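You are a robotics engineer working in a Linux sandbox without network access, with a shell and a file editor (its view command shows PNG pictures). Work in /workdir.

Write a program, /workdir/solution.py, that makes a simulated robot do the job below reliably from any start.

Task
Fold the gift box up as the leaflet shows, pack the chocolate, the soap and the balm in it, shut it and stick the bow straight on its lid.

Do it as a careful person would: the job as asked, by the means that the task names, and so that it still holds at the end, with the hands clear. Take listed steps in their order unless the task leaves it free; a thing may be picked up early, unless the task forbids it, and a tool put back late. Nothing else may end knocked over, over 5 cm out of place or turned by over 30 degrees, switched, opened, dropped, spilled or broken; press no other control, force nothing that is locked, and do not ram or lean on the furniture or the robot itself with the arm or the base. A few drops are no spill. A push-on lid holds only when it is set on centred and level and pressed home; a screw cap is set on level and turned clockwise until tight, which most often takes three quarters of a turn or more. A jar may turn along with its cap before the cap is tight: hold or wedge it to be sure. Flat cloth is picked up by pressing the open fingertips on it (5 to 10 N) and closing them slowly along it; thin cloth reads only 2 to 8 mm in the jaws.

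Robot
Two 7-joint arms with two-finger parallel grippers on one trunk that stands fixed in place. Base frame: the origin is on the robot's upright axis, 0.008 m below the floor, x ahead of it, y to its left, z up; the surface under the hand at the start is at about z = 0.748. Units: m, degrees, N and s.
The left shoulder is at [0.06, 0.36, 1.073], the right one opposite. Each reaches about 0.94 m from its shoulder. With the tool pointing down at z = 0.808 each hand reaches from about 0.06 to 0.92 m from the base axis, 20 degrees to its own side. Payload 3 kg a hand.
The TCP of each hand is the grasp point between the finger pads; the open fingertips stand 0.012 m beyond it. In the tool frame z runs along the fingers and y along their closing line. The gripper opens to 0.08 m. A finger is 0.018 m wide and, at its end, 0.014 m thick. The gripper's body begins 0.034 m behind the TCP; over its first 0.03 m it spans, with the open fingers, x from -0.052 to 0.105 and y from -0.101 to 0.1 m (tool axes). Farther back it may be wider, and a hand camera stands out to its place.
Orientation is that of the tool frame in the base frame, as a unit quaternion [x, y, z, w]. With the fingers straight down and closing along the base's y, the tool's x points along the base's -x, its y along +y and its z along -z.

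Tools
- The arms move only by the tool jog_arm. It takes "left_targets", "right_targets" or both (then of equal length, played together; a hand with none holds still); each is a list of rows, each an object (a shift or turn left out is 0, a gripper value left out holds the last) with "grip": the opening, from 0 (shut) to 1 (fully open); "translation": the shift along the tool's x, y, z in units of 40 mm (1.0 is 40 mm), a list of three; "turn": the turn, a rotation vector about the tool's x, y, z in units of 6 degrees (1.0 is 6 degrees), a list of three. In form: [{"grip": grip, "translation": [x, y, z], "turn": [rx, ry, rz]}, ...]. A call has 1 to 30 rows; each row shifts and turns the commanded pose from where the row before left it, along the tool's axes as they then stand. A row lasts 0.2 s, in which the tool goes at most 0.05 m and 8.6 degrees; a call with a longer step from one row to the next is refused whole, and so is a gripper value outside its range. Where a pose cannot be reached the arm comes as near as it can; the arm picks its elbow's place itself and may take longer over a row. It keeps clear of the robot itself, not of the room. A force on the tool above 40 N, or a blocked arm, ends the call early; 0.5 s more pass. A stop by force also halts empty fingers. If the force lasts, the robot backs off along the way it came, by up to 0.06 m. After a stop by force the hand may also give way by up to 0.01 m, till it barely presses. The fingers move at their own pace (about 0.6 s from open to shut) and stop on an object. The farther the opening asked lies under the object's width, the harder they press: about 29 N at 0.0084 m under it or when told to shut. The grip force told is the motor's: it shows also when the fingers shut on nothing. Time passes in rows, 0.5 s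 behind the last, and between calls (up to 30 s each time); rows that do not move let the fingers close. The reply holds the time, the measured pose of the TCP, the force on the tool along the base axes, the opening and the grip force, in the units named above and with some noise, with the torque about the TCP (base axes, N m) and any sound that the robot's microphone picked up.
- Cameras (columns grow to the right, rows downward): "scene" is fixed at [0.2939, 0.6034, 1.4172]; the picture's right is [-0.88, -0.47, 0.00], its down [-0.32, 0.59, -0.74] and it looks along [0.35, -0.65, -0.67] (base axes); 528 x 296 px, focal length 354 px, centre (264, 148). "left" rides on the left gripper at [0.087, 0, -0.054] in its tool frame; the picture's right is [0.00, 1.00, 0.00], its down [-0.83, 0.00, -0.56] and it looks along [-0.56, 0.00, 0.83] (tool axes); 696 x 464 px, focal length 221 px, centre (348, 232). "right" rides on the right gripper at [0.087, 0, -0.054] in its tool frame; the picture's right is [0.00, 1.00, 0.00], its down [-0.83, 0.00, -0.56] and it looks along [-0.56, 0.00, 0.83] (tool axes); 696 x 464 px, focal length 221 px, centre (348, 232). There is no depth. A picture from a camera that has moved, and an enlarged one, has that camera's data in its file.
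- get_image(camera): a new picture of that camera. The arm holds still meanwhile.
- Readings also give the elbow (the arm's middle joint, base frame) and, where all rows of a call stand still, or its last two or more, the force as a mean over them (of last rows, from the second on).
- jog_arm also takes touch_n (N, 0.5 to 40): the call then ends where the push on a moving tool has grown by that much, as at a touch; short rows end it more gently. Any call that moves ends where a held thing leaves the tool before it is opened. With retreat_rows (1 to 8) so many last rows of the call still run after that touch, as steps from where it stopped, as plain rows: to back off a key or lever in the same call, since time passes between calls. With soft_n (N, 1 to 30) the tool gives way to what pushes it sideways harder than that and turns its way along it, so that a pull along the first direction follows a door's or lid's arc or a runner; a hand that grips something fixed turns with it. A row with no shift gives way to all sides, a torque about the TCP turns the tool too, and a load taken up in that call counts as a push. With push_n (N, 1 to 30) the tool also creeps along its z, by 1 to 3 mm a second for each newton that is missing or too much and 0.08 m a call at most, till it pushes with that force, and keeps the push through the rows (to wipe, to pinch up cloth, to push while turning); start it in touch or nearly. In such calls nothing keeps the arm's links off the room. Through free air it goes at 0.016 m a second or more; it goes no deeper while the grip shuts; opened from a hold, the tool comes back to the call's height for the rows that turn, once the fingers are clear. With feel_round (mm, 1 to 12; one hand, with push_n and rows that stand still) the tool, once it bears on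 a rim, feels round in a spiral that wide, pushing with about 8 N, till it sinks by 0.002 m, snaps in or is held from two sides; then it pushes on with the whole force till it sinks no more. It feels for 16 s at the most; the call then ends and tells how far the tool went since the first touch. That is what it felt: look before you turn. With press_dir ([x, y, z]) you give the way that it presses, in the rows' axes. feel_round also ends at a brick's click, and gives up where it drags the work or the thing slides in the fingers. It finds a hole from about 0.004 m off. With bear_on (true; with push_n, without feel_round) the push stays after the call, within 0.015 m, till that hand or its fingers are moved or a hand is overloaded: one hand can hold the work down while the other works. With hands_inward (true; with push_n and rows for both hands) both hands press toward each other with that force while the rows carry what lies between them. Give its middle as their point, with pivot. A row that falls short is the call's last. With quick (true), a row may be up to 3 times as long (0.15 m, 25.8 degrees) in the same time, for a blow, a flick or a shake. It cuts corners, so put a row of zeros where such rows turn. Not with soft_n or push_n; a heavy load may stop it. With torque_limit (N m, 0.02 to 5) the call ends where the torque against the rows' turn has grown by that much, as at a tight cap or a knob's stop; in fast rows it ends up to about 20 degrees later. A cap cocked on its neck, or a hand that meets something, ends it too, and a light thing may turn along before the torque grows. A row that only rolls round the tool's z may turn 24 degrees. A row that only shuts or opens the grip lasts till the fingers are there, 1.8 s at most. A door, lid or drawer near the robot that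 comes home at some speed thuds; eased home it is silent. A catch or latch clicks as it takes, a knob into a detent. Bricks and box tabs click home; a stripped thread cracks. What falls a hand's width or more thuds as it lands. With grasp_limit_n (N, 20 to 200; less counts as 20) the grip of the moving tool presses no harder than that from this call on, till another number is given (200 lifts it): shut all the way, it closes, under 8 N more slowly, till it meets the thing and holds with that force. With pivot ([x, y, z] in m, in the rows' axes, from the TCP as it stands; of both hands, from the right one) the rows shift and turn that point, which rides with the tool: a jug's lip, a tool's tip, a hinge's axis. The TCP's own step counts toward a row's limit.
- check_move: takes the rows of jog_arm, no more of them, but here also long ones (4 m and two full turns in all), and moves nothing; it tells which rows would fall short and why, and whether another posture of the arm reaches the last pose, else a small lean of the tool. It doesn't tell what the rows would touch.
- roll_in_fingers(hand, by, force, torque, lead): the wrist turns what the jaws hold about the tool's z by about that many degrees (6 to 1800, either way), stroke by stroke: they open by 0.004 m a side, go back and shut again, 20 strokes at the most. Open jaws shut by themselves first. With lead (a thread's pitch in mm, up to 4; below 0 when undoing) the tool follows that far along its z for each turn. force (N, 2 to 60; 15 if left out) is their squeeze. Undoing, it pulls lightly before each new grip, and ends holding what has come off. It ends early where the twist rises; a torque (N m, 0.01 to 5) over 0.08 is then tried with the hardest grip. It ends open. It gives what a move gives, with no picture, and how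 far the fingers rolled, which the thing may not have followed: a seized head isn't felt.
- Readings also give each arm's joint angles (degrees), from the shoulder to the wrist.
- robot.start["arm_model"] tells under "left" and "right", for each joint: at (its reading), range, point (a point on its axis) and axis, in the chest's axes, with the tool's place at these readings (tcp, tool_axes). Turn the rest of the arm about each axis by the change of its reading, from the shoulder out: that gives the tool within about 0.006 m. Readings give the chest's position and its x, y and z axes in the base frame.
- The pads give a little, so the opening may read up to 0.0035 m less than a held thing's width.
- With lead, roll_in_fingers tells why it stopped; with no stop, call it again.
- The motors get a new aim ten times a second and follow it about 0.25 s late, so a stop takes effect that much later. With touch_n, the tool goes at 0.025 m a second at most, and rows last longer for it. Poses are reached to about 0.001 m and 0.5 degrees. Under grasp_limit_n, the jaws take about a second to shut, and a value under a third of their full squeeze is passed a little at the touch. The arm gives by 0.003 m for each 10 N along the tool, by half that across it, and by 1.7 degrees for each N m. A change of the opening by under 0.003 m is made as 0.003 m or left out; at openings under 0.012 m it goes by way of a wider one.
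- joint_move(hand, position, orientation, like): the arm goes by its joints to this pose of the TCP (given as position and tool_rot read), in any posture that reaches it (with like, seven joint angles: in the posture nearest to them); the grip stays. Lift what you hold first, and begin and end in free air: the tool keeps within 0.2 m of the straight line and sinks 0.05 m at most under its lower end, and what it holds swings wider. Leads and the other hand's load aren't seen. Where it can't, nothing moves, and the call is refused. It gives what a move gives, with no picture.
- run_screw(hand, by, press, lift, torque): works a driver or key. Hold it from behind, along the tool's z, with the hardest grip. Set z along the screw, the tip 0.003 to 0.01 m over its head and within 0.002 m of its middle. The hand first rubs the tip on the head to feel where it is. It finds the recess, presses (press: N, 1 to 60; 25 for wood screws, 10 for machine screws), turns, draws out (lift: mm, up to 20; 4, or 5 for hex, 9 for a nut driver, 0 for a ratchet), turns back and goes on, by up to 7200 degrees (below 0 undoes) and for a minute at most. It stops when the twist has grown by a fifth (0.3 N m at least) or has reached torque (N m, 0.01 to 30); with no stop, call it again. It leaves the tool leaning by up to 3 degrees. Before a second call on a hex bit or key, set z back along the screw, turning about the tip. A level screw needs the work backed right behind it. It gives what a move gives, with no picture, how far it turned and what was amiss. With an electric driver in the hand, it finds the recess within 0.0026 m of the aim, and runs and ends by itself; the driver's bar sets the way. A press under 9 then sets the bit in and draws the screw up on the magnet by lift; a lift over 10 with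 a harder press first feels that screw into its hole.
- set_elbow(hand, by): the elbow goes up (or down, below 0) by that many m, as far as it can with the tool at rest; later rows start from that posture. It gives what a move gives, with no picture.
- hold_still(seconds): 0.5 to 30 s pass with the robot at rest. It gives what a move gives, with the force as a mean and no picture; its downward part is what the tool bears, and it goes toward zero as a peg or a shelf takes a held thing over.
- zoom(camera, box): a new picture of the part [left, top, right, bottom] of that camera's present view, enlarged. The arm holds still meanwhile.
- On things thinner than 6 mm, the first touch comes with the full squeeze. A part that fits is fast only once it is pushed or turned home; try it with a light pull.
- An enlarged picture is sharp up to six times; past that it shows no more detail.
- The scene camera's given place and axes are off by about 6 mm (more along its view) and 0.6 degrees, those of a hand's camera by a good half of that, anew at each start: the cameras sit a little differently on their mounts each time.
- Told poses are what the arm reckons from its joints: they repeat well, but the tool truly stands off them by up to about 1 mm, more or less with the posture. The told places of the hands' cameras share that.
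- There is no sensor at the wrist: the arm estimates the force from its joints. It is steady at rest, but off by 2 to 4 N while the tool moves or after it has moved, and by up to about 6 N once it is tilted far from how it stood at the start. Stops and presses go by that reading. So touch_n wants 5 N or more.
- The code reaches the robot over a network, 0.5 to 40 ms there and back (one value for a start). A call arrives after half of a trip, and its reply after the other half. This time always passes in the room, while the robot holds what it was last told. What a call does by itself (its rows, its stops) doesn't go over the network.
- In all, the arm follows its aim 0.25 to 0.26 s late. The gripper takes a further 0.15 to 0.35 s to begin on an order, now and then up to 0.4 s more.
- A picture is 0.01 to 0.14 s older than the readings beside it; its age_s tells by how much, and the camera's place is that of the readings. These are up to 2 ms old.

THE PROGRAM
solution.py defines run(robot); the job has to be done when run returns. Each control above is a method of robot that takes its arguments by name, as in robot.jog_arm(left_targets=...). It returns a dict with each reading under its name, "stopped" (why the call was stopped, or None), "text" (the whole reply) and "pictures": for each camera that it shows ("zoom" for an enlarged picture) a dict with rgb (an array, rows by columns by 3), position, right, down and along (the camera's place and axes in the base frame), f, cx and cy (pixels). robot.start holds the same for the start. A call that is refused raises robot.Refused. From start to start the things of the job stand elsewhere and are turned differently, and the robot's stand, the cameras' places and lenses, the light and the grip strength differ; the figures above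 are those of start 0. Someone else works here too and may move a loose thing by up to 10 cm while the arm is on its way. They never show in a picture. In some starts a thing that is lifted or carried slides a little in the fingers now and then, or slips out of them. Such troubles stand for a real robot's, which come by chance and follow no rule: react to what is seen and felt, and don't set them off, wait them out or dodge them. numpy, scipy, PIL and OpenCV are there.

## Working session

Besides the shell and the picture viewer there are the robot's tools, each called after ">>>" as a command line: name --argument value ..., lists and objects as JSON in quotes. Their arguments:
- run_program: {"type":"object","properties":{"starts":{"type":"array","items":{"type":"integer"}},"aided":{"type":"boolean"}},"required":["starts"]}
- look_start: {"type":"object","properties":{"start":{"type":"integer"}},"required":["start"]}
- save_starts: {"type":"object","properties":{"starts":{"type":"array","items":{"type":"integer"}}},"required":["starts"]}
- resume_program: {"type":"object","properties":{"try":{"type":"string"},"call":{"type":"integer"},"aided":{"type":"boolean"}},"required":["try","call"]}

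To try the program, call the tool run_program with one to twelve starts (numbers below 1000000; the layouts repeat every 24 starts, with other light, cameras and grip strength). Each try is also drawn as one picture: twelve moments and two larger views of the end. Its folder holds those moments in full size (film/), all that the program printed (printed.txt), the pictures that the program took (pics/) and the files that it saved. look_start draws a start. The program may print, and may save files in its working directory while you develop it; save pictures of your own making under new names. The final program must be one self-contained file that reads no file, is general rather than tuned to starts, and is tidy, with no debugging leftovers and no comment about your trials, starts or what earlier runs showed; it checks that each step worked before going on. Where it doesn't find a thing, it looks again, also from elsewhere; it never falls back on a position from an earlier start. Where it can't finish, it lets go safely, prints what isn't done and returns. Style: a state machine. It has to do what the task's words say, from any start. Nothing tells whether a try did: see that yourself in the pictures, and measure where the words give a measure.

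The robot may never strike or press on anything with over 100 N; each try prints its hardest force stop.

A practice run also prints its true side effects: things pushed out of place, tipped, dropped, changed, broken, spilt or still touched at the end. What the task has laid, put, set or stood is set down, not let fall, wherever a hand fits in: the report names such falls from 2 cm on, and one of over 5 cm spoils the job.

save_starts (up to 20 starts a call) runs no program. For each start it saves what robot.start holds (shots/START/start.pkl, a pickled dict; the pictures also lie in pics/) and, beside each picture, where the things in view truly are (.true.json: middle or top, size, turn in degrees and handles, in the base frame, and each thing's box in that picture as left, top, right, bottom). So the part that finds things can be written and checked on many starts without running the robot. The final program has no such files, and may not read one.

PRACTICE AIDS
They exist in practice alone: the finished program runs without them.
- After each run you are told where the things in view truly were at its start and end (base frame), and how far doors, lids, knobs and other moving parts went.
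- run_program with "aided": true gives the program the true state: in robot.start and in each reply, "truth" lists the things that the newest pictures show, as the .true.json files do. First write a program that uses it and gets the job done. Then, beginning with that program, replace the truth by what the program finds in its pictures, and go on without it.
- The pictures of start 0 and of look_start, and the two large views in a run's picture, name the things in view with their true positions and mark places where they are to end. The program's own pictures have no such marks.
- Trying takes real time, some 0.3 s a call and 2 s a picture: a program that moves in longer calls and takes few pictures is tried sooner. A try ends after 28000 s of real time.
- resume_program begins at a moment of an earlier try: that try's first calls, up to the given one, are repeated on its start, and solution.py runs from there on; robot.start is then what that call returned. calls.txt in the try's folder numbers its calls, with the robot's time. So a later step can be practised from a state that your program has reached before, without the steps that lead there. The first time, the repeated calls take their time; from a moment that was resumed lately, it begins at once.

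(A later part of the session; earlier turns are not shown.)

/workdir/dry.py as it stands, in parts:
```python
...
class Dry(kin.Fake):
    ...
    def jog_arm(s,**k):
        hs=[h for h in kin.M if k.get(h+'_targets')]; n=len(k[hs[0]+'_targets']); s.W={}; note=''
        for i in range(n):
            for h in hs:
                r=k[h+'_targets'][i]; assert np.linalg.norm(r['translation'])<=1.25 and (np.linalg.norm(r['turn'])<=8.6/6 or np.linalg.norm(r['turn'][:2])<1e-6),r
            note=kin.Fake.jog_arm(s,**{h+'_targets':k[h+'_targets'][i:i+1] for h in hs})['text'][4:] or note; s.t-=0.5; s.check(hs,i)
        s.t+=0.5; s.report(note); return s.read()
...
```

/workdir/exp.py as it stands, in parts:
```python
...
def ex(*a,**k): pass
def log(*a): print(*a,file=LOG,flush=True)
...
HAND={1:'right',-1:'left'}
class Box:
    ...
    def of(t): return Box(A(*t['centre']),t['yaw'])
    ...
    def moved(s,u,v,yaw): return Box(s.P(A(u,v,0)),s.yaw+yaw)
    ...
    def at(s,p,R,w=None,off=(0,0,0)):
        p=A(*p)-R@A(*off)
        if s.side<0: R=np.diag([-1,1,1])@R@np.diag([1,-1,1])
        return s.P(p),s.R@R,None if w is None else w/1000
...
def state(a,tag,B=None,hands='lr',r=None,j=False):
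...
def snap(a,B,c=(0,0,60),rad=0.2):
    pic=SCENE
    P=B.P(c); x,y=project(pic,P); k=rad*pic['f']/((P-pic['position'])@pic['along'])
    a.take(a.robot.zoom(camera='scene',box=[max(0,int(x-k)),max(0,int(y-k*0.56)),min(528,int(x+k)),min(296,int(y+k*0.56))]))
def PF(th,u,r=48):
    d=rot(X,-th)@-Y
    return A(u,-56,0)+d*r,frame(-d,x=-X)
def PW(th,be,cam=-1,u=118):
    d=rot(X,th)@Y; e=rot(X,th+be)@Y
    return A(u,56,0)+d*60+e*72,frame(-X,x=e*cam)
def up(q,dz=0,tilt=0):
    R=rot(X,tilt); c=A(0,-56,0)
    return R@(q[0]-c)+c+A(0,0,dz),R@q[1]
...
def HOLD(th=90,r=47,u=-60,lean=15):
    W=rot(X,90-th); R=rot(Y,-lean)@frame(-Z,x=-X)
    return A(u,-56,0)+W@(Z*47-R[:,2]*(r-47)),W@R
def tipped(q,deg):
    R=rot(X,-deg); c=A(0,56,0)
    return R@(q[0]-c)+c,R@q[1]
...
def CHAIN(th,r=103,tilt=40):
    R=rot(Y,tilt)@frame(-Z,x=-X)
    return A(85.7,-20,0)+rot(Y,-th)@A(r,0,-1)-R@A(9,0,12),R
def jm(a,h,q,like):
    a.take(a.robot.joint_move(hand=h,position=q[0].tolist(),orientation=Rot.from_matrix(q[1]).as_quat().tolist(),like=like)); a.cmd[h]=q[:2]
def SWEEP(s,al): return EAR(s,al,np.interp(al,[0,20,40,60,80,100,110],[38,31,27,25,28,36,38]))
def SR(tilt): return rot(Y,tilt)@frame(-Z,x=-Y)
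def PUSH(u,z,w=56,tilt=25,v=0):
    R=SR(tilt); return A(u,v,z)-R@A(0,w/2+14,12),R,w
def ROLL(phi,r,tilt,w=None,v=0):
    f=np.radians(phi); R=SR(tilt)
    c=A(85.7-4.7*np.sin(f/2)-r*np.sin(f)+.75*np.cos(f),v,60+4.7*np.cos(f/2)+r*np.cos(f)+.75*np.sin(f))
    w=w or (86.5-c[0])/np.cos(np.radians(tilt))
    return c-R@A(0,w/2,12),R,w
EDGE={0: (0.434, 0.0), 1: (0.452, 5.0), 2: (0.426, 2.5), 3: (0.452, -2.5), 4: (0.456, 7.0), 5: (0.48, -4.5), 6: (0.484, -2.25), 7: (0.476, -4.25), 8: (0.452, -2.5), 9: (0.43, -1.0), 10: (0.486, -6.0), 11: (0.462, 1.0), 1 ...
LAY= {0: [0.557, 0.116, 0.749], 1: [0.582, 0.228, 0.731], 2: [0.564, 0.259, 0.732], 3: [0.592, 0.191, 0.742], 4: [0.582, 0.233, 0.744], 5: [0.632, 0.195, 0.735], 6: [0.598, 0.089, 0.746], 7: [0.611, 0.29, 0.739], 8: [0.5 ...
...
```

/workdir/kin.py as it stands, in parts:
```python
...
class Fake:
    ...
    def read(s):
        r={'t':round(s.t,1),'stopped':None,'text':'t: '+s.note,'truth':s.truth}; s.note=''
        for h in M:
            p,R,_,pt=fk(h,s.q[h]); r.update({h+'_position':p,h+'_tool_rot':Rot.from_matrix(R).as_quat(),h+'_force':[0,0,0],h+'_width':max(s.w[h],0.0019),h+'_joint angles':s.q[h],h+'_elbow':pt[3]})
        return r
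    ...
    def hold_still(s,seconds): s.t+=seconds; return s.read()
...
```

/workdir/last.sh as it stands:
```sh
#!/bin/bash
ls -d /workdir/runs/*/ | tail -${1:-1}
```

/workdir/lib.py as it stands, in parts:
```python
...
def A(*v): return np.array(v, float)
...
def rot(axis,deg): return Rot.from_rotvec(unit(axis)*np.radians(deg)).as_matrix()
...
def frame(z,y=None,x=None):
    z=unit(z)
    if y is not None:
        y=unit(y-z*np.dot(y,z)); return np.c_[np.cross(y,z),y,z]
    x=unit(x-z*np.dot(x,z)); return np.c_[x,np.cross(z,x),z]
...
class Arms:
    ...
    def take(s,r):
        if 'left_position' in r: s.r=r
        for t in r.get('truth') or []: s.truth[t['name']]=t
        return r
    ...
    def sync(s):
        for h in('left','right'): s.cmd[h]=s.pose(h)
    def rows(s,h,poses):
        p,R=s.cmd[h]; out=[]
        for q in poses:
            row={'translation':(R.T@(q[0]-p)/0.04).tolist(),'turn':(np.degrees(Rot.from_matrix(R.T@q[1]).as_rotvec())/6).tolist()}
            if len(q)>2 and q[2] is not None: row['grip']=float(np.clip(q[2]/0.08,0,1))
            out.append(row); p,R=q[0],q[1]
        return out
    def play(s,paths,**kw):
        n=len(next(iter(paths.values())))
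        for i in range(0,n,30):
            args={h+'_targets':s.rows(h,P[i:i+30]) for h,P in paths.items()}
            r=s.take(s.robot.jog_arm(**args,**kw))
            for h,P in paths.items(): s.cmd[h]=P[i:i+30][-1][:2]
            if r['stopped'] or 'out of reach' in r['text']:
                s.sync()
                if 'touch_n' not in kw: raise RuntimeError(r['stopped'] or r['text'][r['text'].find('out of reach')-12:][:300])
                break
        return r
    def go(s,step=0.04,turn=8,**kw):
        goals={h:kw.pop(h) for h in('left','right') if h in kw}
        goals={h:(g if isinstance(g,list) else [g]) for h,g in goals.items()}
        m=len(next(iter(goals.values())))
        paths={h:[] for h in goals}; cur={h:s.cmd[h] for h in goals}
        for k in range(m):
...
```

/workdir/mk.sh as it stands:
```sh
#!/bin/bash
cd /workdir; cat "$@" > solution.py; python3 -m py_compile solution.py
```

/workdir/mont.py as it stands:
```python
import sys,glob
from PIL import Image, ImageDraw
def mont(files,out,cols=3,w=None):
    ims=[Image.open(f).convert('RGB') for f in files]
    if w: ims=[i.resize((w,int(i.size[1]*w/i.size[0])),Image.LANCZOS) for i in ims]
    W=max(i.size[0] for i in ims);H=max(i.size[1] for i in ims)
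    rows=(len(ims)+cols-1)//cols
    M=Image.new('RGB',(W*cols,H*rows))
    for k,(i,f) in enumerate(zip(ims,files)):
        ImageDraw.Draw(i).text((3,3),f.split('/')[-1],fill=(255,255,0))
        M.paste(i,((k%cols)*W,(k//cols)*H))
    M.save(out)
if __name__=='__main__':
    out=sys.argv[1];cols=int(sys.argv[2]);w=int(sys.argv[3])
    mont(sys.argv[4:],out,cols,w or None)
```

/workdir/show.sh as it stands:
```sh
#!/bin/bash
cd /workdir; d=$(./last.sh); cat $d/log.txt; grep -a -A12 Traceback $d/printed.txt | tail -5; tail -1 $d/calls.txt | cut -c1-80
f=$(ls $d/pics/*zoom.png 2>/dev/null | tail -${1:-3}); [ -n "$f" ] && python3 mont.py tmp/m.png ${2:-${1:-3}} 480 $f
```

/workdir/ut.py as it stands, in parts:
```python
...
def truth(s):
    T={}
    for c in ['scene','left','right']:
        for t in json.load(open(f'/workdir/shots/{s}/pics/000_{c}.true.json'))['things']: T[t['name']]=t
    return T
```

```bash
cd /workdir && cat > t1.py <<'E'
#JOB
def ER(s): return rot(Z,-25)@rot(Y,58)@frame(-Z,x=-X) if s<0 else rot(Z,-12)@rot(Y,66)@frame(-Z,x=-X)@rot(Z,-14)
def NIP(s,u,v,w,h=36):
    R=ER(s); return A(u,v*s,h)-R@A(0,-s*w/2,12),R,w
def EAR(s,al,e=36,gap=0):
    R=ER(s); d=rot(Z,-al*s)@X; n=rot(Z,-al*s)@Y*s
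    return A(83.5,56*s,37)+d*e+n*(1+gap+14*abs(n@R[:,1])+9*abs(n@R[:,0]))-R[:,2]*12,R
def seen(a,z):
    B=Box.of(a.truth['gift box']); B.o[2]=z; return B
def held(a,h):
    if a.r[h+'_width']<0.001: raise RuntimeError('missed')
def slide(a):
    B=Box.of(a.truth['gift box']); ex(B,touch='rbe lbe ro lo rt lt ri li')
    s=min(LAY,key=lambda k:np.linalg.norm(A(*LAY[k])-B.o)); x0,al=EDGE[s]
    G=Box(A(x0,B.o[1],B.o[2]),al-90).moved(0,72,0)
    D=frame(-Z,x=-Y)
    sp=lambda B,s,z:B.at((s*147.5,71,z),D,0,(0,0,12))
    a.go(left=sp(B,-1,100),right=sp(B,1,100),step=0.048); a.go(left=sp(B,-1,6),right=sp(B,1,6))
    a.go(left=sp(B,-1,-4),right=sp(B,1,-4),step=0.004)
    path=[Box(B.o+(G.o-B.o)*k,B.yaw+(G.yaw-B.yaw)*k) for k in np.linspace(0,1,11)]; ex(G,off=1)
    a.go(left=[sp(b,-1,-3) for b in path],right=[sp(b,1,-3) for b in path])
    a.go(left=sp(G.moved(0,10,0),-1,60),right=sp(G.moved(0,10,0),1,60))
    if hasattr(a.robot,'note_'): a.robot.truth=None; a.truth['gift box']={'centre':G.o,'yaw':G.yaw}
    return seen(a,B.o[2])
def walls(a,B):
    ex(B,off=0,touch='f')
    L=lambda f,dz=0,t=0:B.at(*up(PF(f,68),dz,t),0)
    W=lambda th,be,dz=0,t=0,u=118,w=0:B.at(*up(PW(th,be,u=u),dz,t),w)
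    a.go(left=[B.at(*up(PF(60,0,110),60),50),B.at(*PF(15,68,100),50)],right=[B.at((200,100,200),frame(-Z-X,x=-Y),60),W(0,0,140,0,190,60)])
    a.go(left=B.at(*PF(15,68),50),step=0.02); a.go(left=L(15)); held(a,'left'); ex(B,off=1)
    a.go(left=[L(15,210)]*2,right=[W(0,0,210,-19.5,170,60),W(0,0,210,-19.5,118,60)],step=0.03)
    a.go(right=W(0,0,210,-19.5)); held(a,'right')
    K=((12,15,12,120,-3),(15,50,12,30,0),(15,70,11,25,0),(15,90,10,20,0),(15,105,8,20,0),(15,120,5,20,0),(15,132,3,20,0),(15,142,2,20,0))
    a.go(left=[L(f,dz,t) for f,th,be,dz,t in K],right=[W(th,be,dz,t) for f,th,be,dz,t in K],turn=6)
    a.take(a.robot.hold_still(seconds=12)); state(a,'b141',B,'r',j=True)
    K=((125,2,15),(110,2,10),(95,2,5),(84,2,-1))
    a.go(left=[L(15,k[2]) for k in K],right=[W(*k) for k in K]); ex(B,off=0,b=84,f=15,touch='f rw')
    a.go(right=W(84,2,w=70)); a.go(right=W(84,2,u=200,w=70)); state(a,'b',B,'')
    ex(B,f=90); a.go(left=[L(f,-2) for f in(30,45,60,75,90)]); a.take(a.robot.hold_still(seconds=4)); state(a,'f90',B,'l',j=True)
    ex(B,f=52); a.go(left=[L(f,-1) for f in(75,62,51)]); a.go(left=B.at(*PF(51,68),50)); state(a,'f',B,'')
    a.go(left=B.at(*PF(51,68,170),50))
def hold(a,B,f):
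    h=HAND[-B.side]
    jm(a,h,B.at(*HOLD(f,170)),[-17,50,58,125,-100,45,20])
    a.go(**{h:B.at(*HOLD(f),50)},step=0.03); a.go(**{h:B.at(*HOLD(f),0)}); state(a,'pinch',B,h[0],j=True); held(a,h); ex(B,f=90)
    a.go(**{h:[B.at(*up(HOLD(t),z),0) for t,z in((65,-1),(78,-2),(90,-4))]}); state(a,'hold',B,h[0],j=True)
def ears(a,B):
    h=HAND[B.side]; go=lambda L,**k:a.go(**{h:[B.at(*q[:2],q[2] if len(q)>2 else 0) for q in L]},**k)
    go([up(PW(84,2,u=220),80)])
    jm(a,h,B.at(*up(EAR(-1,0,110,10),150)),[4,30,23,137,133,39,4]); ex(B,touch='f rfe')
    go([up(EAR(-1,0,80,10),40),EAR(-1,0,70,10),EAR(-1,0,36,8)]); ex(B,rfe=138)
    go([SWEEP(-1,al) for al in(20,40,60,80,100,115)]+[EAR(-1,al,30) for al in(128,139)]); a.take(a.robot.hold_still(seconds=6)); state(a,'fe',B,h[0],j=True); ex(B,rfe=80)
    go([EAR(-1,al,30) for al in(120,100,85,75)]+[EAR(-1,90,36,75),EAR(1,0,80,20),EAR(1,0,42,14)]); ex(B,b=92,rbe=25,touch='f rbe b')
    go([EAR(1,al,e) for al,e in((0,42),(20,40),(40,36))]); ex(B,rbe=100)
    go([NIP(1,*k) for k in((112,42,20),(96,38,28),(88,34,32))]); state(a,'be',B,h[0]); ex(B,b=90,rbe=140)
    go([NIP(1,*k) for k in((76,35,27),(66,36,22),(66,38,19))]); a.take(a.robot.hold_still(seconds=6)); state(a,'be',B,h[0],j=True); ex(B,b=84,rbe=84)
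    go([NIP(1,*k) for k in((72,36,24),(80,34,28),(86,34,30),(92,34,30),(98,34,30),(140,30,30))]); state(a,'off',B,'')
def run(robot):
    a=Arms(robot); B=slide(a); walls(a,B); B=seen(a,B.o[2]); hold(a,B,51); log(B.o,B.yaw); ears(a,B)
E
./mk.sh lib.py exp.py t1.py; time python3 dry.py 19
```

```text
L19  l.f+t/table:-4@2 l.f-t/table:-4@2 r.f+t/table:-4@2 r.f-t/table:-4@2
L21  l.f+t/table:-3@10 l.f-t/table:-3@10 r.f+t/table:-3@10 r.f-t/table:-3@10
L30  l.f-t/table:-15@2
L30  l.f-t/table:-4@0
L31  r.body/table:22@6
L34  rJ2:4@29
L34  rJ2:2@1 r.body/table:-1@1
  b141 [58, 36, 1, 135, -121, 71, 83] [-63, 97, 67, 137, 24, 14, -191]
L37  rJ2:3@0 r.body/table:10@0 l.f-t/table:-5@8
L38  r.cam/table:23@2
L39  l.f-t/table:-1@0
  f90 [10, 34, 27, 124, -32, 29, -30] [-58, 77, 66, 121, 40, 38, -134]
L44  lJ4:8@0
  pinch [-54, 62, 62, 147, -152, 46, 29] [-58, 77, 66, 121, 40, 38, -134]
  hold [-49, 59, 62, 135, -76, 35, -23] [-58, 77, 66, 121, 40, 38, -134]
  fe [-49, 59, 62, 135, -76, 35, -23] [14, 34, 18, 127, 141, 35, 5]
L48  r.block/table:11@9
L48  r.block/table:11@0
L48  r.body/rw:-2@1 r.block/table:12@2
  be [-49, 59, 62, 135, -76, 35, -23] [10, 42, 15, 115, 113, 45, 5]
L48  r.body/rw:1@0
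t 85
real	0m3.254s
user	0m2.941s
sys	0m0.150s
```

```bash
cd /workdir && sed -i 's/rot(Z,-12)@rot(Y,66)@frame(-Z,x=-X)@rot(Z,-14)/rot(Z,-12)@rot(Y,71)@frame(-Z,x=-X)@rot(Z,-12)/; s/(15,50,12,30,0),(15,70,11,25,0),(15,90,10,20,0),(15,105,8,20,0),(15,120,5,20,0),(15,132,3,20,0),(15,142,2,20,0)/(15,50,12,40,0),(15,70,11,30,0),(15,90,10,30,0),(15,105,8,30,0),(15,120,5,30,0),(15,132,3,35,0),(15,142,2,40,0)/; s/((125,2,15),(110,2,10),(95,2,5)/((125,2,30),(110,2,20),(95,2,10)/' t1.py; ./mk.sh lib.py exp.py t1.py; python3 dry.py 19 | tail -n +6
```

```text
L34  rJ2:5@29
L34  rJ2:3@1
  b141 [58, 33, 1, 137, -121, 70, 81] [-63, 96, 69, 139, 25, 13, -190]
L37  rJ2:4@0 l.f-t/table:-5@8
L38  r.cam/table:23@2
L39  l.f-t/table:-1@0
  f90 [10, 34, 27, 124, -32, 29, -30] [-58, 77, 66, 121, 41, 39, -134]
L44  lJ4:8@0
  pinch [-54, 62, 62, 147, -152, 46, 29] [-58, 77, 66, 121, 41, 39, -134]
  hold [-49, 59, 62, 135, -76, 35, -23] [-58, 77, 66, 121, 41, 39, -134]
  fe [-49, 59, 62, 135, -76, 35, -23] [14, 34, 18, 127, 141, 35, 5]
L48  r.block/table:5@10 r.wrist/table:34@10
L48  r.block/table:5@0 r.block/ri:4@1 r.wrist/table:34@0
L48  r.block/table:5@0
L48  r.block/table:5@2 r.body/rw:3@1
  be [-49, 59, 62, 135, -76, 35, -23] [8, 44, 16, 115, 114, 51, 4]
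L48  r.block/table:6@0 r.wrist/table:35@6
t 85
```

>>> run_program --starts '[19]' --aided true

```text
start 19: the program ran to its end; ended at 98 s after 36 calls; force stops 0; side effects: gift box front is still touched; picture: runs/033_start19/film.png
truly, at the start (base frame, m): gift box middle [0.6, 0.074, 0.739], turned -84.0 degrees; chocolate middle [0.636, -0.328, 0.754], turned -71.0 degrees; gift box inside top [0.604, 0.075, 0.74], turned -84.0 degrees; soap middle [0.594, -0.251, 0.755], turned -71.0 degrees; balm middle [0.684, -0.221, 0.754], turned -71.0 degrees; bow middle [0.779, -0.266, 0.757], turned -71.0 degrees; gift box front wall middle [0.515, 0.065, 0.739], turned to 0.0 degrees (shut 90.0, open 0.0); gift box left front ear middle [0.505, 0.173, 0.739], turned to -0.0 degrees (shut 90.0, open 0.0); gift box left outer wall middle [0.588, 0.19, 0.739], turned to -0.0 degrees (shut 90.0, open 0.0); gift box left wall top middle [0.584, 0.222, 0.739], turned to 0.0 degrees (shut 90.0, open 0.0); gift box back wall middle [0.686, 0.083, 0.739], turned to -0.0 degrees (shut 90.0, open 0.0); gift box right front ear middle [0.528, -0.042, 0.739], turned to -0.0 degrees (shut 90.0, open 0.0); gift box left inner wall middle [0.581, 0.254, 0.739], turned to 0.0 degrees (shut 90.0, open 0.0); gift box left back ear middle [0.673, 0.191, 0.739], turned to 0.0 degrees (shut 90.0, open 0.0); gift box right outer wall middle [0.612, -0.041, 0.739], turned to -0.0 degrees (shut 90.0, open 0.0); gift box right wall top middle [0.616, -0.073, 0.739], turned to 0.0 degrees (shut 90.0, open 0.0)
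truly, at the end (base frame, m): gift box middle [0.559, 0.073, 0.739], turned -92.0 degrees; chocolate middle [0.636, -0.328, 0.754], turned -71.0 degrees; gift box inside top [0.563, 0.072, 0.74], turned -92.0 degrees; soap middle [0.594, -0.251, 0.755], turned -71.0 degrees; balm middle [0.684, -0.221, 0.754], turned -71.0 degrees; bow middle [0.779, -0.266, 0.757], turned -71.0 degrees; gift box left front ear middle [0.507, 0.182, 0.767], turned to -0.0 degrees (shut 90.0, open 0.0); gift box right wall top middle [0.555, -0.076, 0.739], turned to 1.1 degrees (shut 90.0, open 0.0); gift box front wall middle [0.503, 0.074, 0.768], turned to 90.0 degrees (shut 90.0, open 0.0); gift box right inner wall middle [0.554, -0.107, 0.74], turned to 0.1 degrees (shut 90.0, open 0.0); gift box right back ear middle [0.592, -0.018, 0.77], turned to 76.2 degrees (shut 90.0, open 0.0); gift box right outer wall middle [0.556, -0.043, 0.739], turned to 0.0 degrees (shut 90.0, open 0.0); gift box left outer wall middle [0.563, 0.188, 0.739], turned to 0.6 degrees (shut 90.0, open 0.0); gift box right lid wing middle [0.626, -0.03, 0.854], turned to 0.5 degrees (shut 90.0, open 0.0); gift box right front ear middle [0.525, -0.014, 0.767], turned to 80.4 degrees (shut 90.0, open 0.0); gift box left wall top middle [0.564, 0.221, 0.739], turned to -0.0 degrees (shut 90.0, open 0.0)
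truly, parts that move: gift box front wall turns from 90 (shut) to 0 (open) degrees: 0 at the start, -4.2 to 90.3 on the way, 90 at the end; gift box left front ear turns from 90 (shut) to 0 (open) degrees: -0 at the start, -0 to -0 on the way, -0 at the end; gift box left outer wall turns from 90 (shut) to 0 (open) degrees: -0 at the start, -0 to 0.6 on the way, 0.6 at the end; gift box left wall top turns from 90 (shut) to 0 (open) degrees: 0 at the start, 0 to 0 on the way, -0 at the end; gift box back wall turns from 90 (shut) to 0 (open) degrees: -0 at the start, -0.7 to 142.9 on the way, 92.5 at the end; gift box right front ear turns from 90 (shut) to 0 (open) degrees: -0 at the start, -0 to 137.6 on the way, 80.4 at the end; gift box left inner wall turns from 90 (shut) to 0 (open) degrees: 0 at the start, 0 to 0 on the way, 0 at the end; gift box left back ear turns from 90 (shut) to 0 (open) degrees: 0 at the start, -1.2 to 0 on the way, -1.2 at the end
```

```bash
cd /workdir && ./show.sh 1
```

```text
b141 41.1 b=143 f=21 lid=-4 rbe=-6 ro=-2 | 0,4,45 y-1 t6 R[117.9,-47.5,119.6]F[0,2,1]w1.9J[-63,96,69,139,25,12,-190]
b 45.7 b=83 f=14 lid=-1 rbe=-1 ro=0 | -1,7,0 y0 t0 
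f90 52.7 f=87 | -1,6,0 y0 t0 L[69.0,-53.0,54.7]F[-2,0,13]w1.8J[9,33,28,124,-32,30,-30]
f 56.0 b=79 f=48 | -1,17,0 y0 t0 
pinch 64.5 f=51 | 0,0,0 y0 t0 L[-60.3,-85.4,36.5]F[1,0,0]w1.9J[-50,57,60,144,-152,42,34]
hold 66.2 f=90 | 1,0,0 y0 t0 L[-59.2,-56.2,47.3]F[1,-3,11]w1.9J[-44,53,58,133,-67,30,-28]
[0.559 0.072 0.739] -92.0
fe 82.6 rfe=138 | 1,0,0 y0 t0 R[81.4,-28.3,44.3]F[2,-1,1]w0.0J[30,33,2,125,138,40,15]
be 87.7 b=92 rbe=91 rfe=80 | 0,0,0 y0 t0 R[101.8,47.0,43.5]F[1,-1,1]w32.3
be 95.7 rbe=130 | -2,0,0 y1 t0 R[83.2,46.6,42.8]F[8,2,1]w20.6J[23,44,-1,113,117,59,10]
off 97.8 b=83 rbe=76 | -1,0,0 y0 t0 
36 97.8 s jog_arm
```

```bash
cd /workdir && python3 - <<'E'
s=open('t1.py').read(); s=s[:s.index('def run(')]
open('job.py','w').write(s)
E
cat > t1.py <<'E'
def roll(a,B):
    h=HAND[B.side]; go=lambda L,**k:a.go(**{h:[B.at(*q[:2],q[2] if len(q)>2 else 0) for q in L]},**k)
    go([PUSH(205,60),PUSH(170,60)]+[PUSH(*p) for p in((145,82),(115,96),(85,98),(60,92),(45,80))])
    go([ROLL(*k) for k in((90,32,25,56),(90,32,25,48),(90,32,25),(105,32,20))]); state(a,'105',B,h[0])
    for k in((120,33,15),(135,34,11),(150,36,8),(165,38,4),(178,40,0)):
        go([ROLL(*k)]); state(a,f'{k[0]}',B,h[0])
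        if a.r[h+'_force'][2]>22: return False
    go([ROLL(180,40,0)[:2]]); state(a,'shut',B); return True
def run(robot):
    a=Arms(robot); B=Box(A(0.559,0.072,0.739),-92); h='right'; ex(B,f=90,b=83,rfe=80,rbe=76,touch='f ri rt ro')
    go=lambda L,**k:a.go(**{h:[B.at(*q[:2],q[2] if len(q)>2 else 0) for q in L]},**k)
    R=CHAIN(0)[1]; H=lambda t,z=-3:B.at(*up(HOLD(t),z),0)
    a.go(left=[H(90,0)]+[B.at(*tipped(HOLD(90),14),0)]*3,right=[B.at(*NIP(1,170,20,0,60)),B.at((225,-30,60),R,0,(9,0,12)),B.at((222,-30,16),R,0,(9,0,12)),B.at((204,-30,16),R,0,(9,0,12))]); state(a,'under',B,'r')
    a.go(left=H(90),right=B.at(*CHAIN(20),0),turn=4); state(a,'scoop',B,'')
    go([CHAIN(t) for t in range(30,111,10)]); a.take(robot.hold_still(seconds=2)); state(a,'up',B,''); ex(B,ro=45)
    go([CHAIN(70),CHAIN(40),(*CHAIN(30,150),56)]); state(a,'rel',B,''); ex(B,ro=90,rt=90,ri=45)
    roll(a,B)
E
./mk.sh lib.py exp.py job.py t1.py; python3 dry.py 033 97.8
```

```text
L70  r.block/table:23@8 l.body/lid:-8@6 l.body/lw:-8@6 l.body/tuck:-5@6 r.body/table:34@8
L71  l.body/lid:0@0 l.body/lw:0@0 l.body/tuck:2@0 r.block/table:27@0
L68  r.body/rw:-9@8 r.body/lid:-3@8
L68  r.body/rw:-8@0
L59  r.f-/rfe:-2@3 r.f-/rbe:1@3
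L59  r.f-/rfe:-5@0 r.f-/rbe:0@0
L59  r.f-/rfe:-5@0 r.f-/rbe:-0@0
L59  r.f-/rfe:-5@0 r.f-/rbe:-1@0
L59  r.f-/rfe:-5@0 r.f-/rbe:-1@0
L59  r.f-/rfe:-5@0 r.f-/rbe:-1@0
L59  r.f-/rfe:-5@0 r.f-/rbe:-1@0
t 19
```

>>> resume_program --try "033_start19" --call 36 --aided true

```text
start 19: the program crashed; ended at 121 s after 12 calls; force stops 0; side effects: gift box front is still touched; gift box right side is still touched; gift box right inner is still touched; picture: runs/034_start19/film.png
truly, at the start (base frame, m): gift box middle [0.6, 0.074, 0.739], turned -84.0 degrees; chocolate middle [0.636, -0.328, 0.754], turned -71.0 degrees; gift box inside top [0.604, 0.075, 0.74], turned -84.0 degrees; soap middle [0.594, -0.251, 0.755], turned -71.0 degrees; balm middle [0.684, -0.221, 0.754], turned -71.0 degrees; bow middle [0.779, -0.266, 0.757], turned -71.0 degrees; gift box front wall middle [0.515, 0.065, 0.739], turned to 0.0 degrees (shut 90.0, open 0.0); gift box left front ear middle [0.505, 0.173, 0.739], turned to -0.0 degrees (shut 90.0, open 0.0); gift box left outer wall middle [0.588, 0.19, 0.739], turned to -0.0 degrees (shut 90.0, open 0.0); gift box left wall top middle [0.584, 0.222, 0.739], turned to 0.0 degrees (shut 90.0, open 0.0); gift box back wall middle [0.686, 0.083, 0.739], turned to -0.0 degrees (shut 90.0, open 0.0); gift box right front ear middle [0.528, -0.042, 0.739], turned to -0.0 degrees (shut 90.0, open 0.0); gift box left inner wall middle [0.581, 0.254, 0.739], turned to 0.0 degrees (shut 90.0, open 0.0); gift box left back ear middle [0.673, 0.191, 0.739], turned to 0.0 degrees (shut 90.0, open 0.0); gift box right outer wall middle [0.612, -0.041, 0.739], turned to -0.0 degrees (shut 90.0, open 0.0);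 gift box right wall top middle [0.616, -0.073, 0.739], turned to 0.0 degrees (shut 90.0, open 0.0)
truly, at the end (base frame, m): gift box middle [0.562, 0.071, 0.739], turned -92.0 degrees; chocolate middle [0.636, -0.328, 0.754], turned -71.0 degrees; gift box inside top [0.566, 0.071, 0.74], turned -92.0 degrees; soap middle [0.594, -0.251, 0.755], turned -71.0 degrees; balm middle [0.684, -0.221, 0.754], turned -71.0 degrees; bow middle [0.779, -0.266, 0.757], turned -71.0 degrees; gift box right inner wall middle [0.559, -0.006, 0.773], turned to 123.6 degrees (shut 90.0, open 0.0); gift box right outer wall middle [0.559, -0.014, 0.769], turned to 90.1 degrees (shut 90.0, open 0.0); gift box right wall top middle [0.559, -0.012, 0.8], turned to 47.3 degrees (shut 90.0, open 0.0); gift box right front ear middle [0.527, -0.011, 0.768], turned to 89.7 degrees (shut 90.0, open 0.0); gift box right back ear middle [0.599, -0.013, 0.773], turned to 89.6 degrees (shut 90.0, open 0.0); gift box left front ear middle [0.508, 0.181, 0.767], turned to -0.0 degrees (shut 90.0, open 0.0); gift box front wall middle [0.505, 0.073, 0.768], turned to 88.6 degrees (shut 90.0, open 0.0); gift box left outer wall middle [0.565, 0.187, 0.739], turned to 0.4 degrees (shut 90.0, open 0.0); gift box back wall middle [0.626, 0.07, 0.768], turned to 74.9 degrees (shut 90.0, open 0.0); gift box left wall top middle [0.566, 0.22, 0.739], turned to -0.0 degrees (shut 90.0, open 0.0)
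truly, parts that move: gift box front wall turns from 90 (shut) to 0 (open) degrees: 0 at the start, -4.2 to 91.8 on the way, 88.6 at the end; gift box left front ear turns from 90 (shut) to 0 (open) degrees: -0 at the start, -0 to -0 on the way, -0 at the end; gift box left outer wall turns from 90 (shut) to 0 (open) degrees: -0 at the start, -0 to 0.6 on the way, 0.4 at the end; gift box left wall top turns from 90 (shut) to 0 (open) degrees: 0 at the start, 0 to 0 on the way, -0 at the end; gift box back wall turns from 90 (shut) to 0 (open) degrees: -0 at the start, -0.7 to 142.9 on the way, 74.9 at the end; gift box right front ear turns from 90 (shut) to 0 (open) degrees: -0 at the start, -0 to 137.6 on the way, 89.7 at the end; gift box left inner wall turns from 90 (shut) to 0 (open) degrees: 0 at the start, 0 to 0 on the way, 0 at the end; gift box left back ear turns from 90 (shut) to 0 (open) degrees: 0 at the start, -1.2 to 0 on the way, -1.2 at the end
Traceback (most recent call last):
  File "solution.py", line 225, in run
    roll(a,B)
    ~~~~^^^^^
  File "solution.py", line 214, in roll
    go([ROLL(*k)]); state(a,f'{k[0]}',B,h[0])
    ~~^^^^^^^^^^^^
  File "solution.py", line 210, in <lambda>
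    h=HAND[B.side]; go=lambda L,**k:a.go(**{h:[B.at(*q[:2],q[2] if len(q)>2 else 0) for q in L]},**k)
                                    ~~~~^^^^^^^^^^^^^^^^^^^^^^^^^^^^^^^^^^^^^^^^^^^^^^^^^^^^^^^^^^^^^
  File "solution.py", line 60, in go
    return s.play(paths,**kw)
           ~~~~~~^^^^^^^^^^^^
  File "solution.py", line 45, in play
    if 'touch_n' not in kw: raise RuntimeError(r['stopped'] or r['text'][r['text'].find('out of reach')-12:][:300])
                            ^^^^^^^^^^^^^^^^^^^^^^^^^^^^^^^^^^^^^^^^^^^^^^^^^^^^^^^^^^^^^^^^^^^^^^^^^^^^^^^^^^^^^^^
RuntimeError: stopped in row 1 (right hand): the held thing left the tool; the commanded pose is now the measured one
```

```bash
cd /workdir && ./show.sh 1
```

```text
under 100.3 b=77 f=92 rfe=80 | -1,2,12 y0 t12 R[221.6,-29.1,18.9]F[6,-2,-1]w0.0
scoop 101.6 f=88 rbe=76 ri=10 ro=15 rt=11 | 0,4,0 y1 t0 
up 106.4 b=74 rbe=93 rfe=90 ri=14 ro=90 rt=30 | 0,3,0 y1 t0 
rel 108.2 ri=1 ro=45 rt=13 | 0,3,0 y0 t0 
105 113.6 rbe=95 ri=61 ro=90 rt=44 | 0,3,0 y0 t0 R[72.9,0.3,60.9]F[1,-2,2]w39.7
120 114.8 rbe=91 ri=86 rt=35 | 0,3,0 y0 t0 R[73.3,1.2,55.1]F[1,-1,2]w34.9
135 116.0 ri=104 rt=27 | 0,3,0 y0 t0 R[73.5,0.4,49.7]F[0,-2,7]w31.8
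150 117.2 ri=113 rt=25 | 0,3,0 y0 t0 R[74.2,0.5,48.2]F[-2,-2,16]w27.7
165 118.6 ri=121 rt=33 | 0,3,0 y0 t0 R[77.3,0.7,43.3]F[-2,-1,17]w19.5
  File "solution.py", line 214, in roll
    go([ROLL(*k)]); state(a,f'{k[0]}',B,h[0])
    ~~^^^^^^^^^^^^
  File "solution.py", line 210, in <lambda>
    h=HAND[B.side]; go=lambda L,**k:a.go(**{h:[B.at(*q[:2],q[2] if len(q)>2 else 0) for q in L]},**k)
48 120.8 s jog_arm
```

```bash
cd /workdir && cat > t1.py <<'E'
def run(robot):
    a=Arms(robot); B=Box(A(0.562,0.071,0.739),-92); h='right'
    go=lambda L,**k:a.go(**{h:[B.at(*q[:2],q[2] if len(q)>2 else 0) for q in L]},**k)
    state(a,'0',B)
    go([(A(83.4,0,42),SR(0),0)]); state(a,'shut',B)
    a.take(robot.hold_still(seconds=3)); state(a,'wait',B,'r')
    go([(A(83.4,15,42),SR(0),14)]); state(a,'open',B,'r')
    for z in(32,29,27,25,23,21):
        go([(A(83.4,15,z),SR(0),14)]); state(a,f'z{z}',B,'r')
        if a.r['right_force'][2]>22: break
    go([(A(83.4,15,z),SR(0),0)]); state(a,'shut',B,'r')
    go([(A(83.4,15,z),SR(0),50)]); go([(A(83.4,15,100),SR(0),50)]); state(a,'off',B,'r')
    snap(a,B,(80,0,40),0.12)
E
./mk.sh lib.py exp.py job.py t1.py; sed -i 's/| tail -5;/| tail -1;/' show.sh
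```

```text
(no output)
```

>>> resume_program --try "034_start19" --call 48 --aided true

```text
start 19: the program crashed; ended at 128 s after 4 calls; force stops 0; side effects: gift box front is still touched; gift box right side is still touched; gift box right inner is still touched; picture: runs/035_start19/film.png
truly, at the start (base frame, m): gift box middle [0.6, 0.074, 0.739], turned -84.0 degrees; chocolate middle [0.636, -0.328, 0.754], turned -71.0 degrees; gift box inside top [0.604, 0.075, 0.74], turned -84.0 degrees; soap middle [0.594, -0.251, 0.755], turned -71.0 degrees; balm middle [0.684, -0.221, 0.754], turned -71.0 degrees; bow middle [0.779, -0.266, 0.757], turned -71.0 degrees; gift box front wall middle [0.515, 0.065, 0.739], turned to 0.0 degrees (shut 90.0, open 0.0); gift box left front ear middle [0.505, 0.173, 0.739], turned to -0.0 degrees (shut 90.0, open 0.0); gift box left outer wall middle [0.588, 0.19, 0.739], turned to -0.0 degrees (shut 90.0, open 0.0); gift box left wall top middle [0.584, 0.222, 0.739], turned to 0.0 degrees (shut 90.0, open 0.0); gift box back wall middle [0.686, 0.083, 0.739], turned to -0.0 degrees (shut 90.0, open 0.0); gift box right front ear middle [0.528, -0.042, 0.739], turned to -0.0 degrees (shut 90.0, open 0.0); gift box left inner wall middle [0.581, 0.254, 0.739], turned to 0.0 degrees (shut 90.0, open 0.0); gift box left back ear middle [0.673, 0.191, 0.739], turned to 0.0 degrees (shut 90.0, open 0.0); gift box right outer wall middle [0.612, -0.041, 0.739], turned to -0.0 degrees (shut 90.0, open 0.0); gift box right wall top middle [0.616, -0.073, 0.739], turned to 0.0 degrees (shut 90.0, open 0.0)
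truly, at the end (base frame, m): gift box middle [0.564, 0.07, 0.739], turned -91.0 degrees; chocolate middle [0.636, -0.328, 0.754], turned -71.0 degrees; gift box inside top [0.568, 0.07, 0.74], turned -91.0 degrees; soap middle [0.594, -0.251, 0.755], turned -71.0 degrees; balm middle [0.684, -0.221, 0.754], turned -71.0 degrees; bow middle [0.779, -0.266, 0.757], turned -71.0 degrees; gift box right inner wall middle [0.562, -0.005, 0.774], turned to 116.7 degrees (shut 90.0, open 0.0); gift box right outer wall middle [0.562, -0.016, 0.769], turned to 89.7 degrees (shut 90.0, open 0.0); gift box right back ear middle [0.6, -0.015, 0.772], turned to 89.4 degrees (shut 90.0, open 0.0); gift box right wall top middle [0.562, -0.014, 0.801], turned to 48.1 degrees (shut 90.0, open 0.0); gift box right front ear middle [0.53, -0.013, 0.768], turned to 89.5 degrees (shut 90.0, open 0.0); gift box left front ear middle [0.51, 0.179, 0.767], turned to -0.0 degrees (shut 90.0, open 0.0); gift box front wall middle [0.507, 0.071, 0.769], turned to 87.7 degrees (shut 90.0, open 0.0); gift box left outer wall middle [0.567, 0.186, 0.739], turned to 0.6 degrees (shut 90.0, open 0.0); gift box back wall middle [0.626, 0.068, 0.768], turned to 78.4 degrees (shut 90.0, open 0.0); gift box right lid wing middle [0.641, -0.032, 0.853], turned to 0.5 degrees (shut 90.0, open 0.0)
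truly, parts that move: gift box front wall turns from 90 (shut) to 0 (open) degrees: 0 at the start, 0 to 91.8 on the way, 87.7 at the end; gift box left front ear turns from 90 (shut) to 0 (open) degrees: -0 at the start, -0 to -0 on the way, -0 at the end; gift box left outer wall turns from 90 (shut) to 0 (open) degrees: -0 at the start, -0 to 0.6 on the way, 0.6 at the end; gift box left wall top turns from 90 (shut) to 0 (open) degrees: 0 at the start, 0 to 0 on the way, -0 at the end; gift box back wall turns from 90 (shut) to 0 (open) degrees: -0 at the start, -0 to 78.4 on the way, 78.4 at the end; gift box right front ear turns from 90 (shut) to 0 (open) degrees: -0 at the start, -0 to 90.1 on the way, 89.5 at the end; gift box left inner wall turns from 90 (shut) to 0 (open) degrees: 0 at the start, 0 to 0 on the way, 0 at the end; gift box left back ear turns from 90 (shut) to 0 (open) degrees: 0 at the start, -1.2 to 0 on the way, -1.2 at the end
Traceback (most recent call last):
  File "solution.py", line 217, in run
    go([(A(83.4,15,z),SR(0),14)]); state(a,f'z{z}',B,'r')
    ~~^^^^^^^^^^^^^^^^^^^^^^^^^^^
  File "solution.py", line 211, in <lambda>
    go=lambda L,**k:a.go(**{h:[B.at(*q[:2],q[2] if len(q)>2 else 0) for q in L]},**k)
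                    ~~~~^^^^^^^^^^^^^^^^^^^^^^^^^^^^^^^^^^^^^^^^^^^^^^^^^^^^^^^^^^^^^
  File "solution.py", line 60, in go
    return s.play(paths,**kw)
           ~~~~~~^^^^^^^^^^^^
  File "solution.py", line 45, in play
    if 'touch_n' not in kw: raise RuntimeError(r['stopped'] or r['text'][r['text'].find('out of reach')-12:][:300])
                            ^^^^^^^^^^^^^^^^^^^^^^^^^^^^^^^^^^^^^^^^^^^^^^^^^^^^^^^^^^^^^^^^^^^^^^^^^^^^^^^^^^^^^^^
RuntimeError: stopped in row 1 (right hand): the held thing left the tool; the commanded pose is now the measured one
```

```bash
cd /workdir && ./show.sh 1
```

```text
0 120.8 b=75 f=89 rbe=90 rfe=90 ri=124 ro=90 | 0,0,0 y0 t0 L[-59.9,-57.6,46.6]F[2,0,1]w1.9 R[80.8,-2.8,39.1]F[-1,-1,2]w10.6 stopped in row 1 (right hand): the held thing left the tool; the commanded pose is now the measured 
shut 122.0 ri=127 | 0,1,1 y1 t1 L[-59.5,-57.1,47.3]F[2,2,2]w1.9 R[82.3,-0.2,40.9]F[-2,-3,-1]w7.4
wait 125.5 b=77 | 0,1,1 y1 t1 R[82.5,-0.1,40.8]F[-1,-3,-1]w7.0
open 126.7 f=86 ri=117 | 1,4,0 y1 t1 R[79.3,13.1,41.9]F[-6,-7,2]w16.2
    return s.play(paths,**kw)
52 128.4 s jog_arm
```

```bash
cd /workdir && python3 - <<'E'
s=open('lib.py').read()
a=s.index('    def play('); b=s.index('    def go(')
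s=s[:a]+'''    def play(s,paths,**kw):
        n=len(next(iter(paths.values()))); i=0
        while i<n:
            args={h+'_targets':s.rows(h,P[i:i+30]) for h,P in paths.items()}
            r=s.take(s.robot.jog_arm(**args,**kw))
            for h,P in paths.items(): s.cmd[h]=P[i:i+30][-1][:2]
            if r['stopped'] or 'out of reach' in r['text']:
                s.sync()
                if 'left the tool' in (r['stopped'] or ''):
                    i+=int(r['stopped'].split()[3])-1; print('slip',r['t'])
                    return s.go(**{h:P[i:] for h,P in paths.items()},**kw)
                if 'touch_n' not in kw: raise RuntimeError(r['stopped'] or r['text'][r['text'].find('out of reach')-12:][:300])
                break
            i+=30
        return r
'''+s[b:]
open('lib.py','w').write(s)
E
cat > t1.py <<'E'
def run(robot):
    a=Arms(robot); B=Box(A(0.562,0.071,0.739),-92); h='right'
    go=lambda L,**k:a.go(**{h:[B.at(*q[:2],q[2] if len(q)>2 else 0) for q in L]},**k)
    go([(A(78,0,42),SR(0),22)]); go([(A(78,10,42),SR(0),22)]); state(a,'open',B,'r')
    for z in(31,28,26,24,22,20,18):
        go([(A(78,10,z),SR(0),22)]); state(a,f'z{z}',B,'r')
        if a.r['right_force'][2]>22: break
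    a.take(robot.hold_still(seconds=5)); state(a,'wait',B,'r')
    go([(A(83.4,10,z),SR(0),0)]); state(a,'shut',B,'r')
    a.take(robot.hold_still(seconds=5)); state(a,'wait',B,'r')
    go([(A(83.4,10,z),SR(0),60)]); go([(A(83.4,10,100),SR(0),60)]); state(a,'off',B,'r')
    snap(a,B,(80,0,40),0.12)
E
./mk.sh lib.py exp.py job.py t1.py
```

```text
(no output)
```

>>> resume_program --try "034_start19" --call 48 --aided true

```text
start 19: the program ran to its end; ended at 145 s after 15 calls; force stops 0; side effects: gift box front is still touched; picture: runs/036_start19/film.png
truly, at the start (base frame, m): gift box middle [0.6, 0.074, 0.739], turned -84.0 degrees; chocolate middle [0.636, -0.328, 0.754], turned -71.0 degrees; gift box inside top [0.604, 0.075, 0.74], turned -84.0 degrees; soap middle [0.594, -0.251, 0.755], turned -71.0 degrees; balm middle [0.684, -0.221, 0.754], turned -71.0 degrees; bow middle [0.779, -0.266, 0.757], turned -71.0 degrees; gift box front wall middle [0.515, 0.065, 0.739], turned to 0.0 degrees (shut 90.0, open 0.0); gift box left front ear middle [0.505, 0.173, 0.739], turned to -0.0 degrees (shut 90.0, open 0.0); gift box left outer wall middle [0.588, 0.19, 0.739], turned to -0.0 degrees (shut 90.0, open 0.0); gift box left wall top middle [0.584, 0.222, 0.739], turned to 0.0 degrees (shut 90.0, open 0.0); gift box back wall middle [0.686, 0.083, 0.739], turned to -0.0 degrees (shut 90.0, open 0.0); gift box right front ear middle [0.528, -0.042, 0.739], turned to -0.0 degrees (shut 90.0, open 0.0); gift box left inner wall middle [0.581, 0.254, 0.739], turned to 0.0 degrees (shut 90.0, open 0.0); gift box left back ear middle [0.673, 0.191, 0.739], turned to 0.0 degrees (shut 90.0, open 0.0); gift box right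 outer wall middle [0.612, -0.041, 0.739], turned to -0.0 degrees (shut 90.0, open 0.0); gift box right wall top middle [0.616, -0.073, 0.739], turned to 0.0 degrees (shut 90.0, open 0.0)
truly, at the end (base frame, m): gift box middle [0.561, 0.072, 0.739], turned -92.0 degrees; chocolate middle [0.636, -0.328, 0.754], turned -71.0 degrees; gift box inside top [0.565, 0.071, 0.74], turned -92.0 degrees; soap middle [0.594, -0.251, 0.755], turned -71.0 degrees; balm middle [0.684, -0.221, 0.754], turned -71.0 degrees; bow middle [0.779, -0.266, 0.757], turned -71.0 degrees; gift box right inner wall middle [0.558, -0.026, 0.803], turned to 69.5 degrees (shut 90.0, open 0.0); gift box left front ear middle [0.508, 0.181, 0.767], turned to -0.0 degrees (shut 90.0, open 0.0); gift box front wall middle [0.505, 0.073, 0.768], turned to 89.0 degrees (shut 90.0, open 0.0); gift box right wall top middle [0.557, -0.053, 0.788], turned to 34.0 degrees (shut 90.0, open 0.0); gift box right lid wing middle [0.63, -0.031, 0.854], turned to 0.5 degrees (shut 90.0, open 0.0); gift box right back ear middle [0.594, -0.017, 0.77], turned to 81.1 degrees (shut 90.0, open 0.0); gift box right outer wall middle [0.558, -0.033, 0.762], turned to 50.5 degrees (shut 90.0, open 0.0); gift box right front ear middle [0.527, -0.012, 0.768], turned to 86.5 degrees (shut 90.0, open 0.0); gift box left outer wall middle [0.565, 0.188, 0.739], turned to 0.4 degrees (shut 90.0, open 0.0); gift box lid middle [0.633, 0.069, 0.853], turned to -0.5 degrees (shut 90.0, open 0.0)
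truly, parts that move: gift box front wall turns from 90 (shut) to 0 (open) degrees: 0 at the start, 0 to 89 on the way, 89 at the end; gift box left front ear turns from 90 (shut) to 0 (open) degrees: -0 at the start, -0 to -0 on the way, -0 at the end; gift box left outer wall turns from 90 (shut) to 0 (open) degrees: -0 at the start, -0 to 0.4 on the way, 0.4 at the end; gift box left wall top turns from 90 (shut) to 0 (open) degrees: 0 at the start, 0 to 0 on the way, -0 at the end; gift box back wall turns from 90 (shut) to 0 (open) degrees: -0 at the start, -0 to 82.2 on the way, 82.2 at the end; gift box right front ear turns from 90 (shut) to 0 (open) degrees: -0 at the start, -0 to 89.7 on the way, 86.5 at the end; gift box left inner wall turns from 90 (shut) to 0 (open) degrees: 0 at the start, 0 to 0 on the way, 0 at the end; gift box left back ear turns from 90 (shut) to 0 (open) degrees: 0 at the start, 0 to 0 on the way, 0 at the end
```

```bash
cd /workdir && ./show.sh 1
```

```text
open 122.9 b=76 f=85 rbe=89 rfe=90 ri=114 ro=90 rt=35 | -1,6,0 y2 t0 R[73.8,7.2,44.2]F[-4,-11,6]w24.3
z31 123.6 ri=118 rt=37 | -2,6,0 y2 t0 R[73.6,10.5,38.0]F[-3,-5,13]w23.0
z28 125.1 rt=41 | -1,4,0 y2 t0 R[74.1,10.7,32.1]F[-3,-3,9]w23.0
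z26 126.4 b=77 rt=38 | -1,4,0 y2 t0 R[73.6,10.4,30.5]F[-5,-3,7]w24.5
z24 127.1 ri=121 rt=34 | 0,3,0 y1 t0 R[73.1,10.4,30.6]F[-4,-5,14]w25.8
z22 128.0 ri=117 rt=38 | 0,3,0 y1 t0 R[73.3,10.4,30.4]F[-4,-6,18]w25.8
z20 128.7 rt=40 | 0,3,0 y1 t0 R[73.5,10.4,30.2]F[-3,-6,21]w25.4
z18 129.4 ri=115 | 0,3,0 y1 t0 R[73.6,10.5,30.1]F[0,-10,26]w25.1
wait 134.9 b=80 ri=113 rt=47 | -1,4,0 y2 t0 R[74.1,11.3,29.8]F[-1,-6,25]w23.5
shut 136.4 ri=121 rt=53 | -1,4,0 y2 t0 R[79.8,11.5,29.7]F[0,-7,25]w10.6
wait 141.9 b=82 ri=117 rt=63 | -2,4,0 y2 t0 R[80.7,12.0,29.1]F[2,-4,23]w6.6
off 145.3 f=89 rbe=81 rfe=86 ri=70 ro=50 rt=34 | -1,-1,0 y0 t0 R[83.4,10.7,99.1]F[0,-1,0]w60.3
63 145.3 s zoom
```

```bash
cd /workdir
grep -n "108.2" runs/034_start19/calls.txt; cat > t1.py <<'E'
def run(robot):
    a=Arms(robot); B=Box(A(0.562,0.072,0.739),-91.5); h='right'; ex(B,f=90,b=75,rfe=86,rbe=80,ro=45,rt=13,touch='f rw ri rt ro')
    go=lambda L,**k:a.go(**{h:[B.at(*q[:2],q[2] if len(q)>2 else 0) for q in L]},**k)
    R=rot(Y,75)@frame(-Z,x=-X)
    go([(A(215,40,130),R),(A(165,125,130),R),(A(120,125,130),R)]); go([(A(120,60,130),R)],step=0.02); state(a,'push',B,'r')
    go([(A(120,100,130),R)],step=0.01); state(a,'back',B,'')
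    go([(A(165,100,135),R),(A(230,20,140),SR(25),56)]); ex(B,off=1)
    go([PUSH(205,60),PUSH(170,60)]+[PUSH(*p) for p in((145,82),(115,96),(85,98),(60,92),(45,80))])
    go([ROLL(*k) for k in((90,32,25,56),(90,32,25,48),(90,32,25),(105,32,20))]); state(a,'105',B,h[0])
    for k in((120,33,15),(135,34,11),(150,36,8),(165,38,4)):
        go([ROLL(*k)]); state(a,f'{k[0]}',B,h[0])
    go([(A(83.4,0,36),SR(0),0)]); state(a,'shut',B)
    for z in(28,25,22):
        go([(A(83.4,0,z),SR(0),9)]); state(a,f'z{z}',B,'r')
    for i in range(3): a.take(robot.hold_still(seconds=3)); state(a,'wait',B,'r')
    go([(A(83.4,0,z),SR(0),0)]); state(a,'shut',B,'r')
    go([(A(83.4,0,30),SR(0),40)]); state(a,'off',B,'r')
    snap(a,B,(80,0,40),0.12)
E
./mk.sh lib.py exp.py job.py t1.py; python3 dry.py 034 108.2
```

```text
41:41 108.2 s jog_arm
t 28
```

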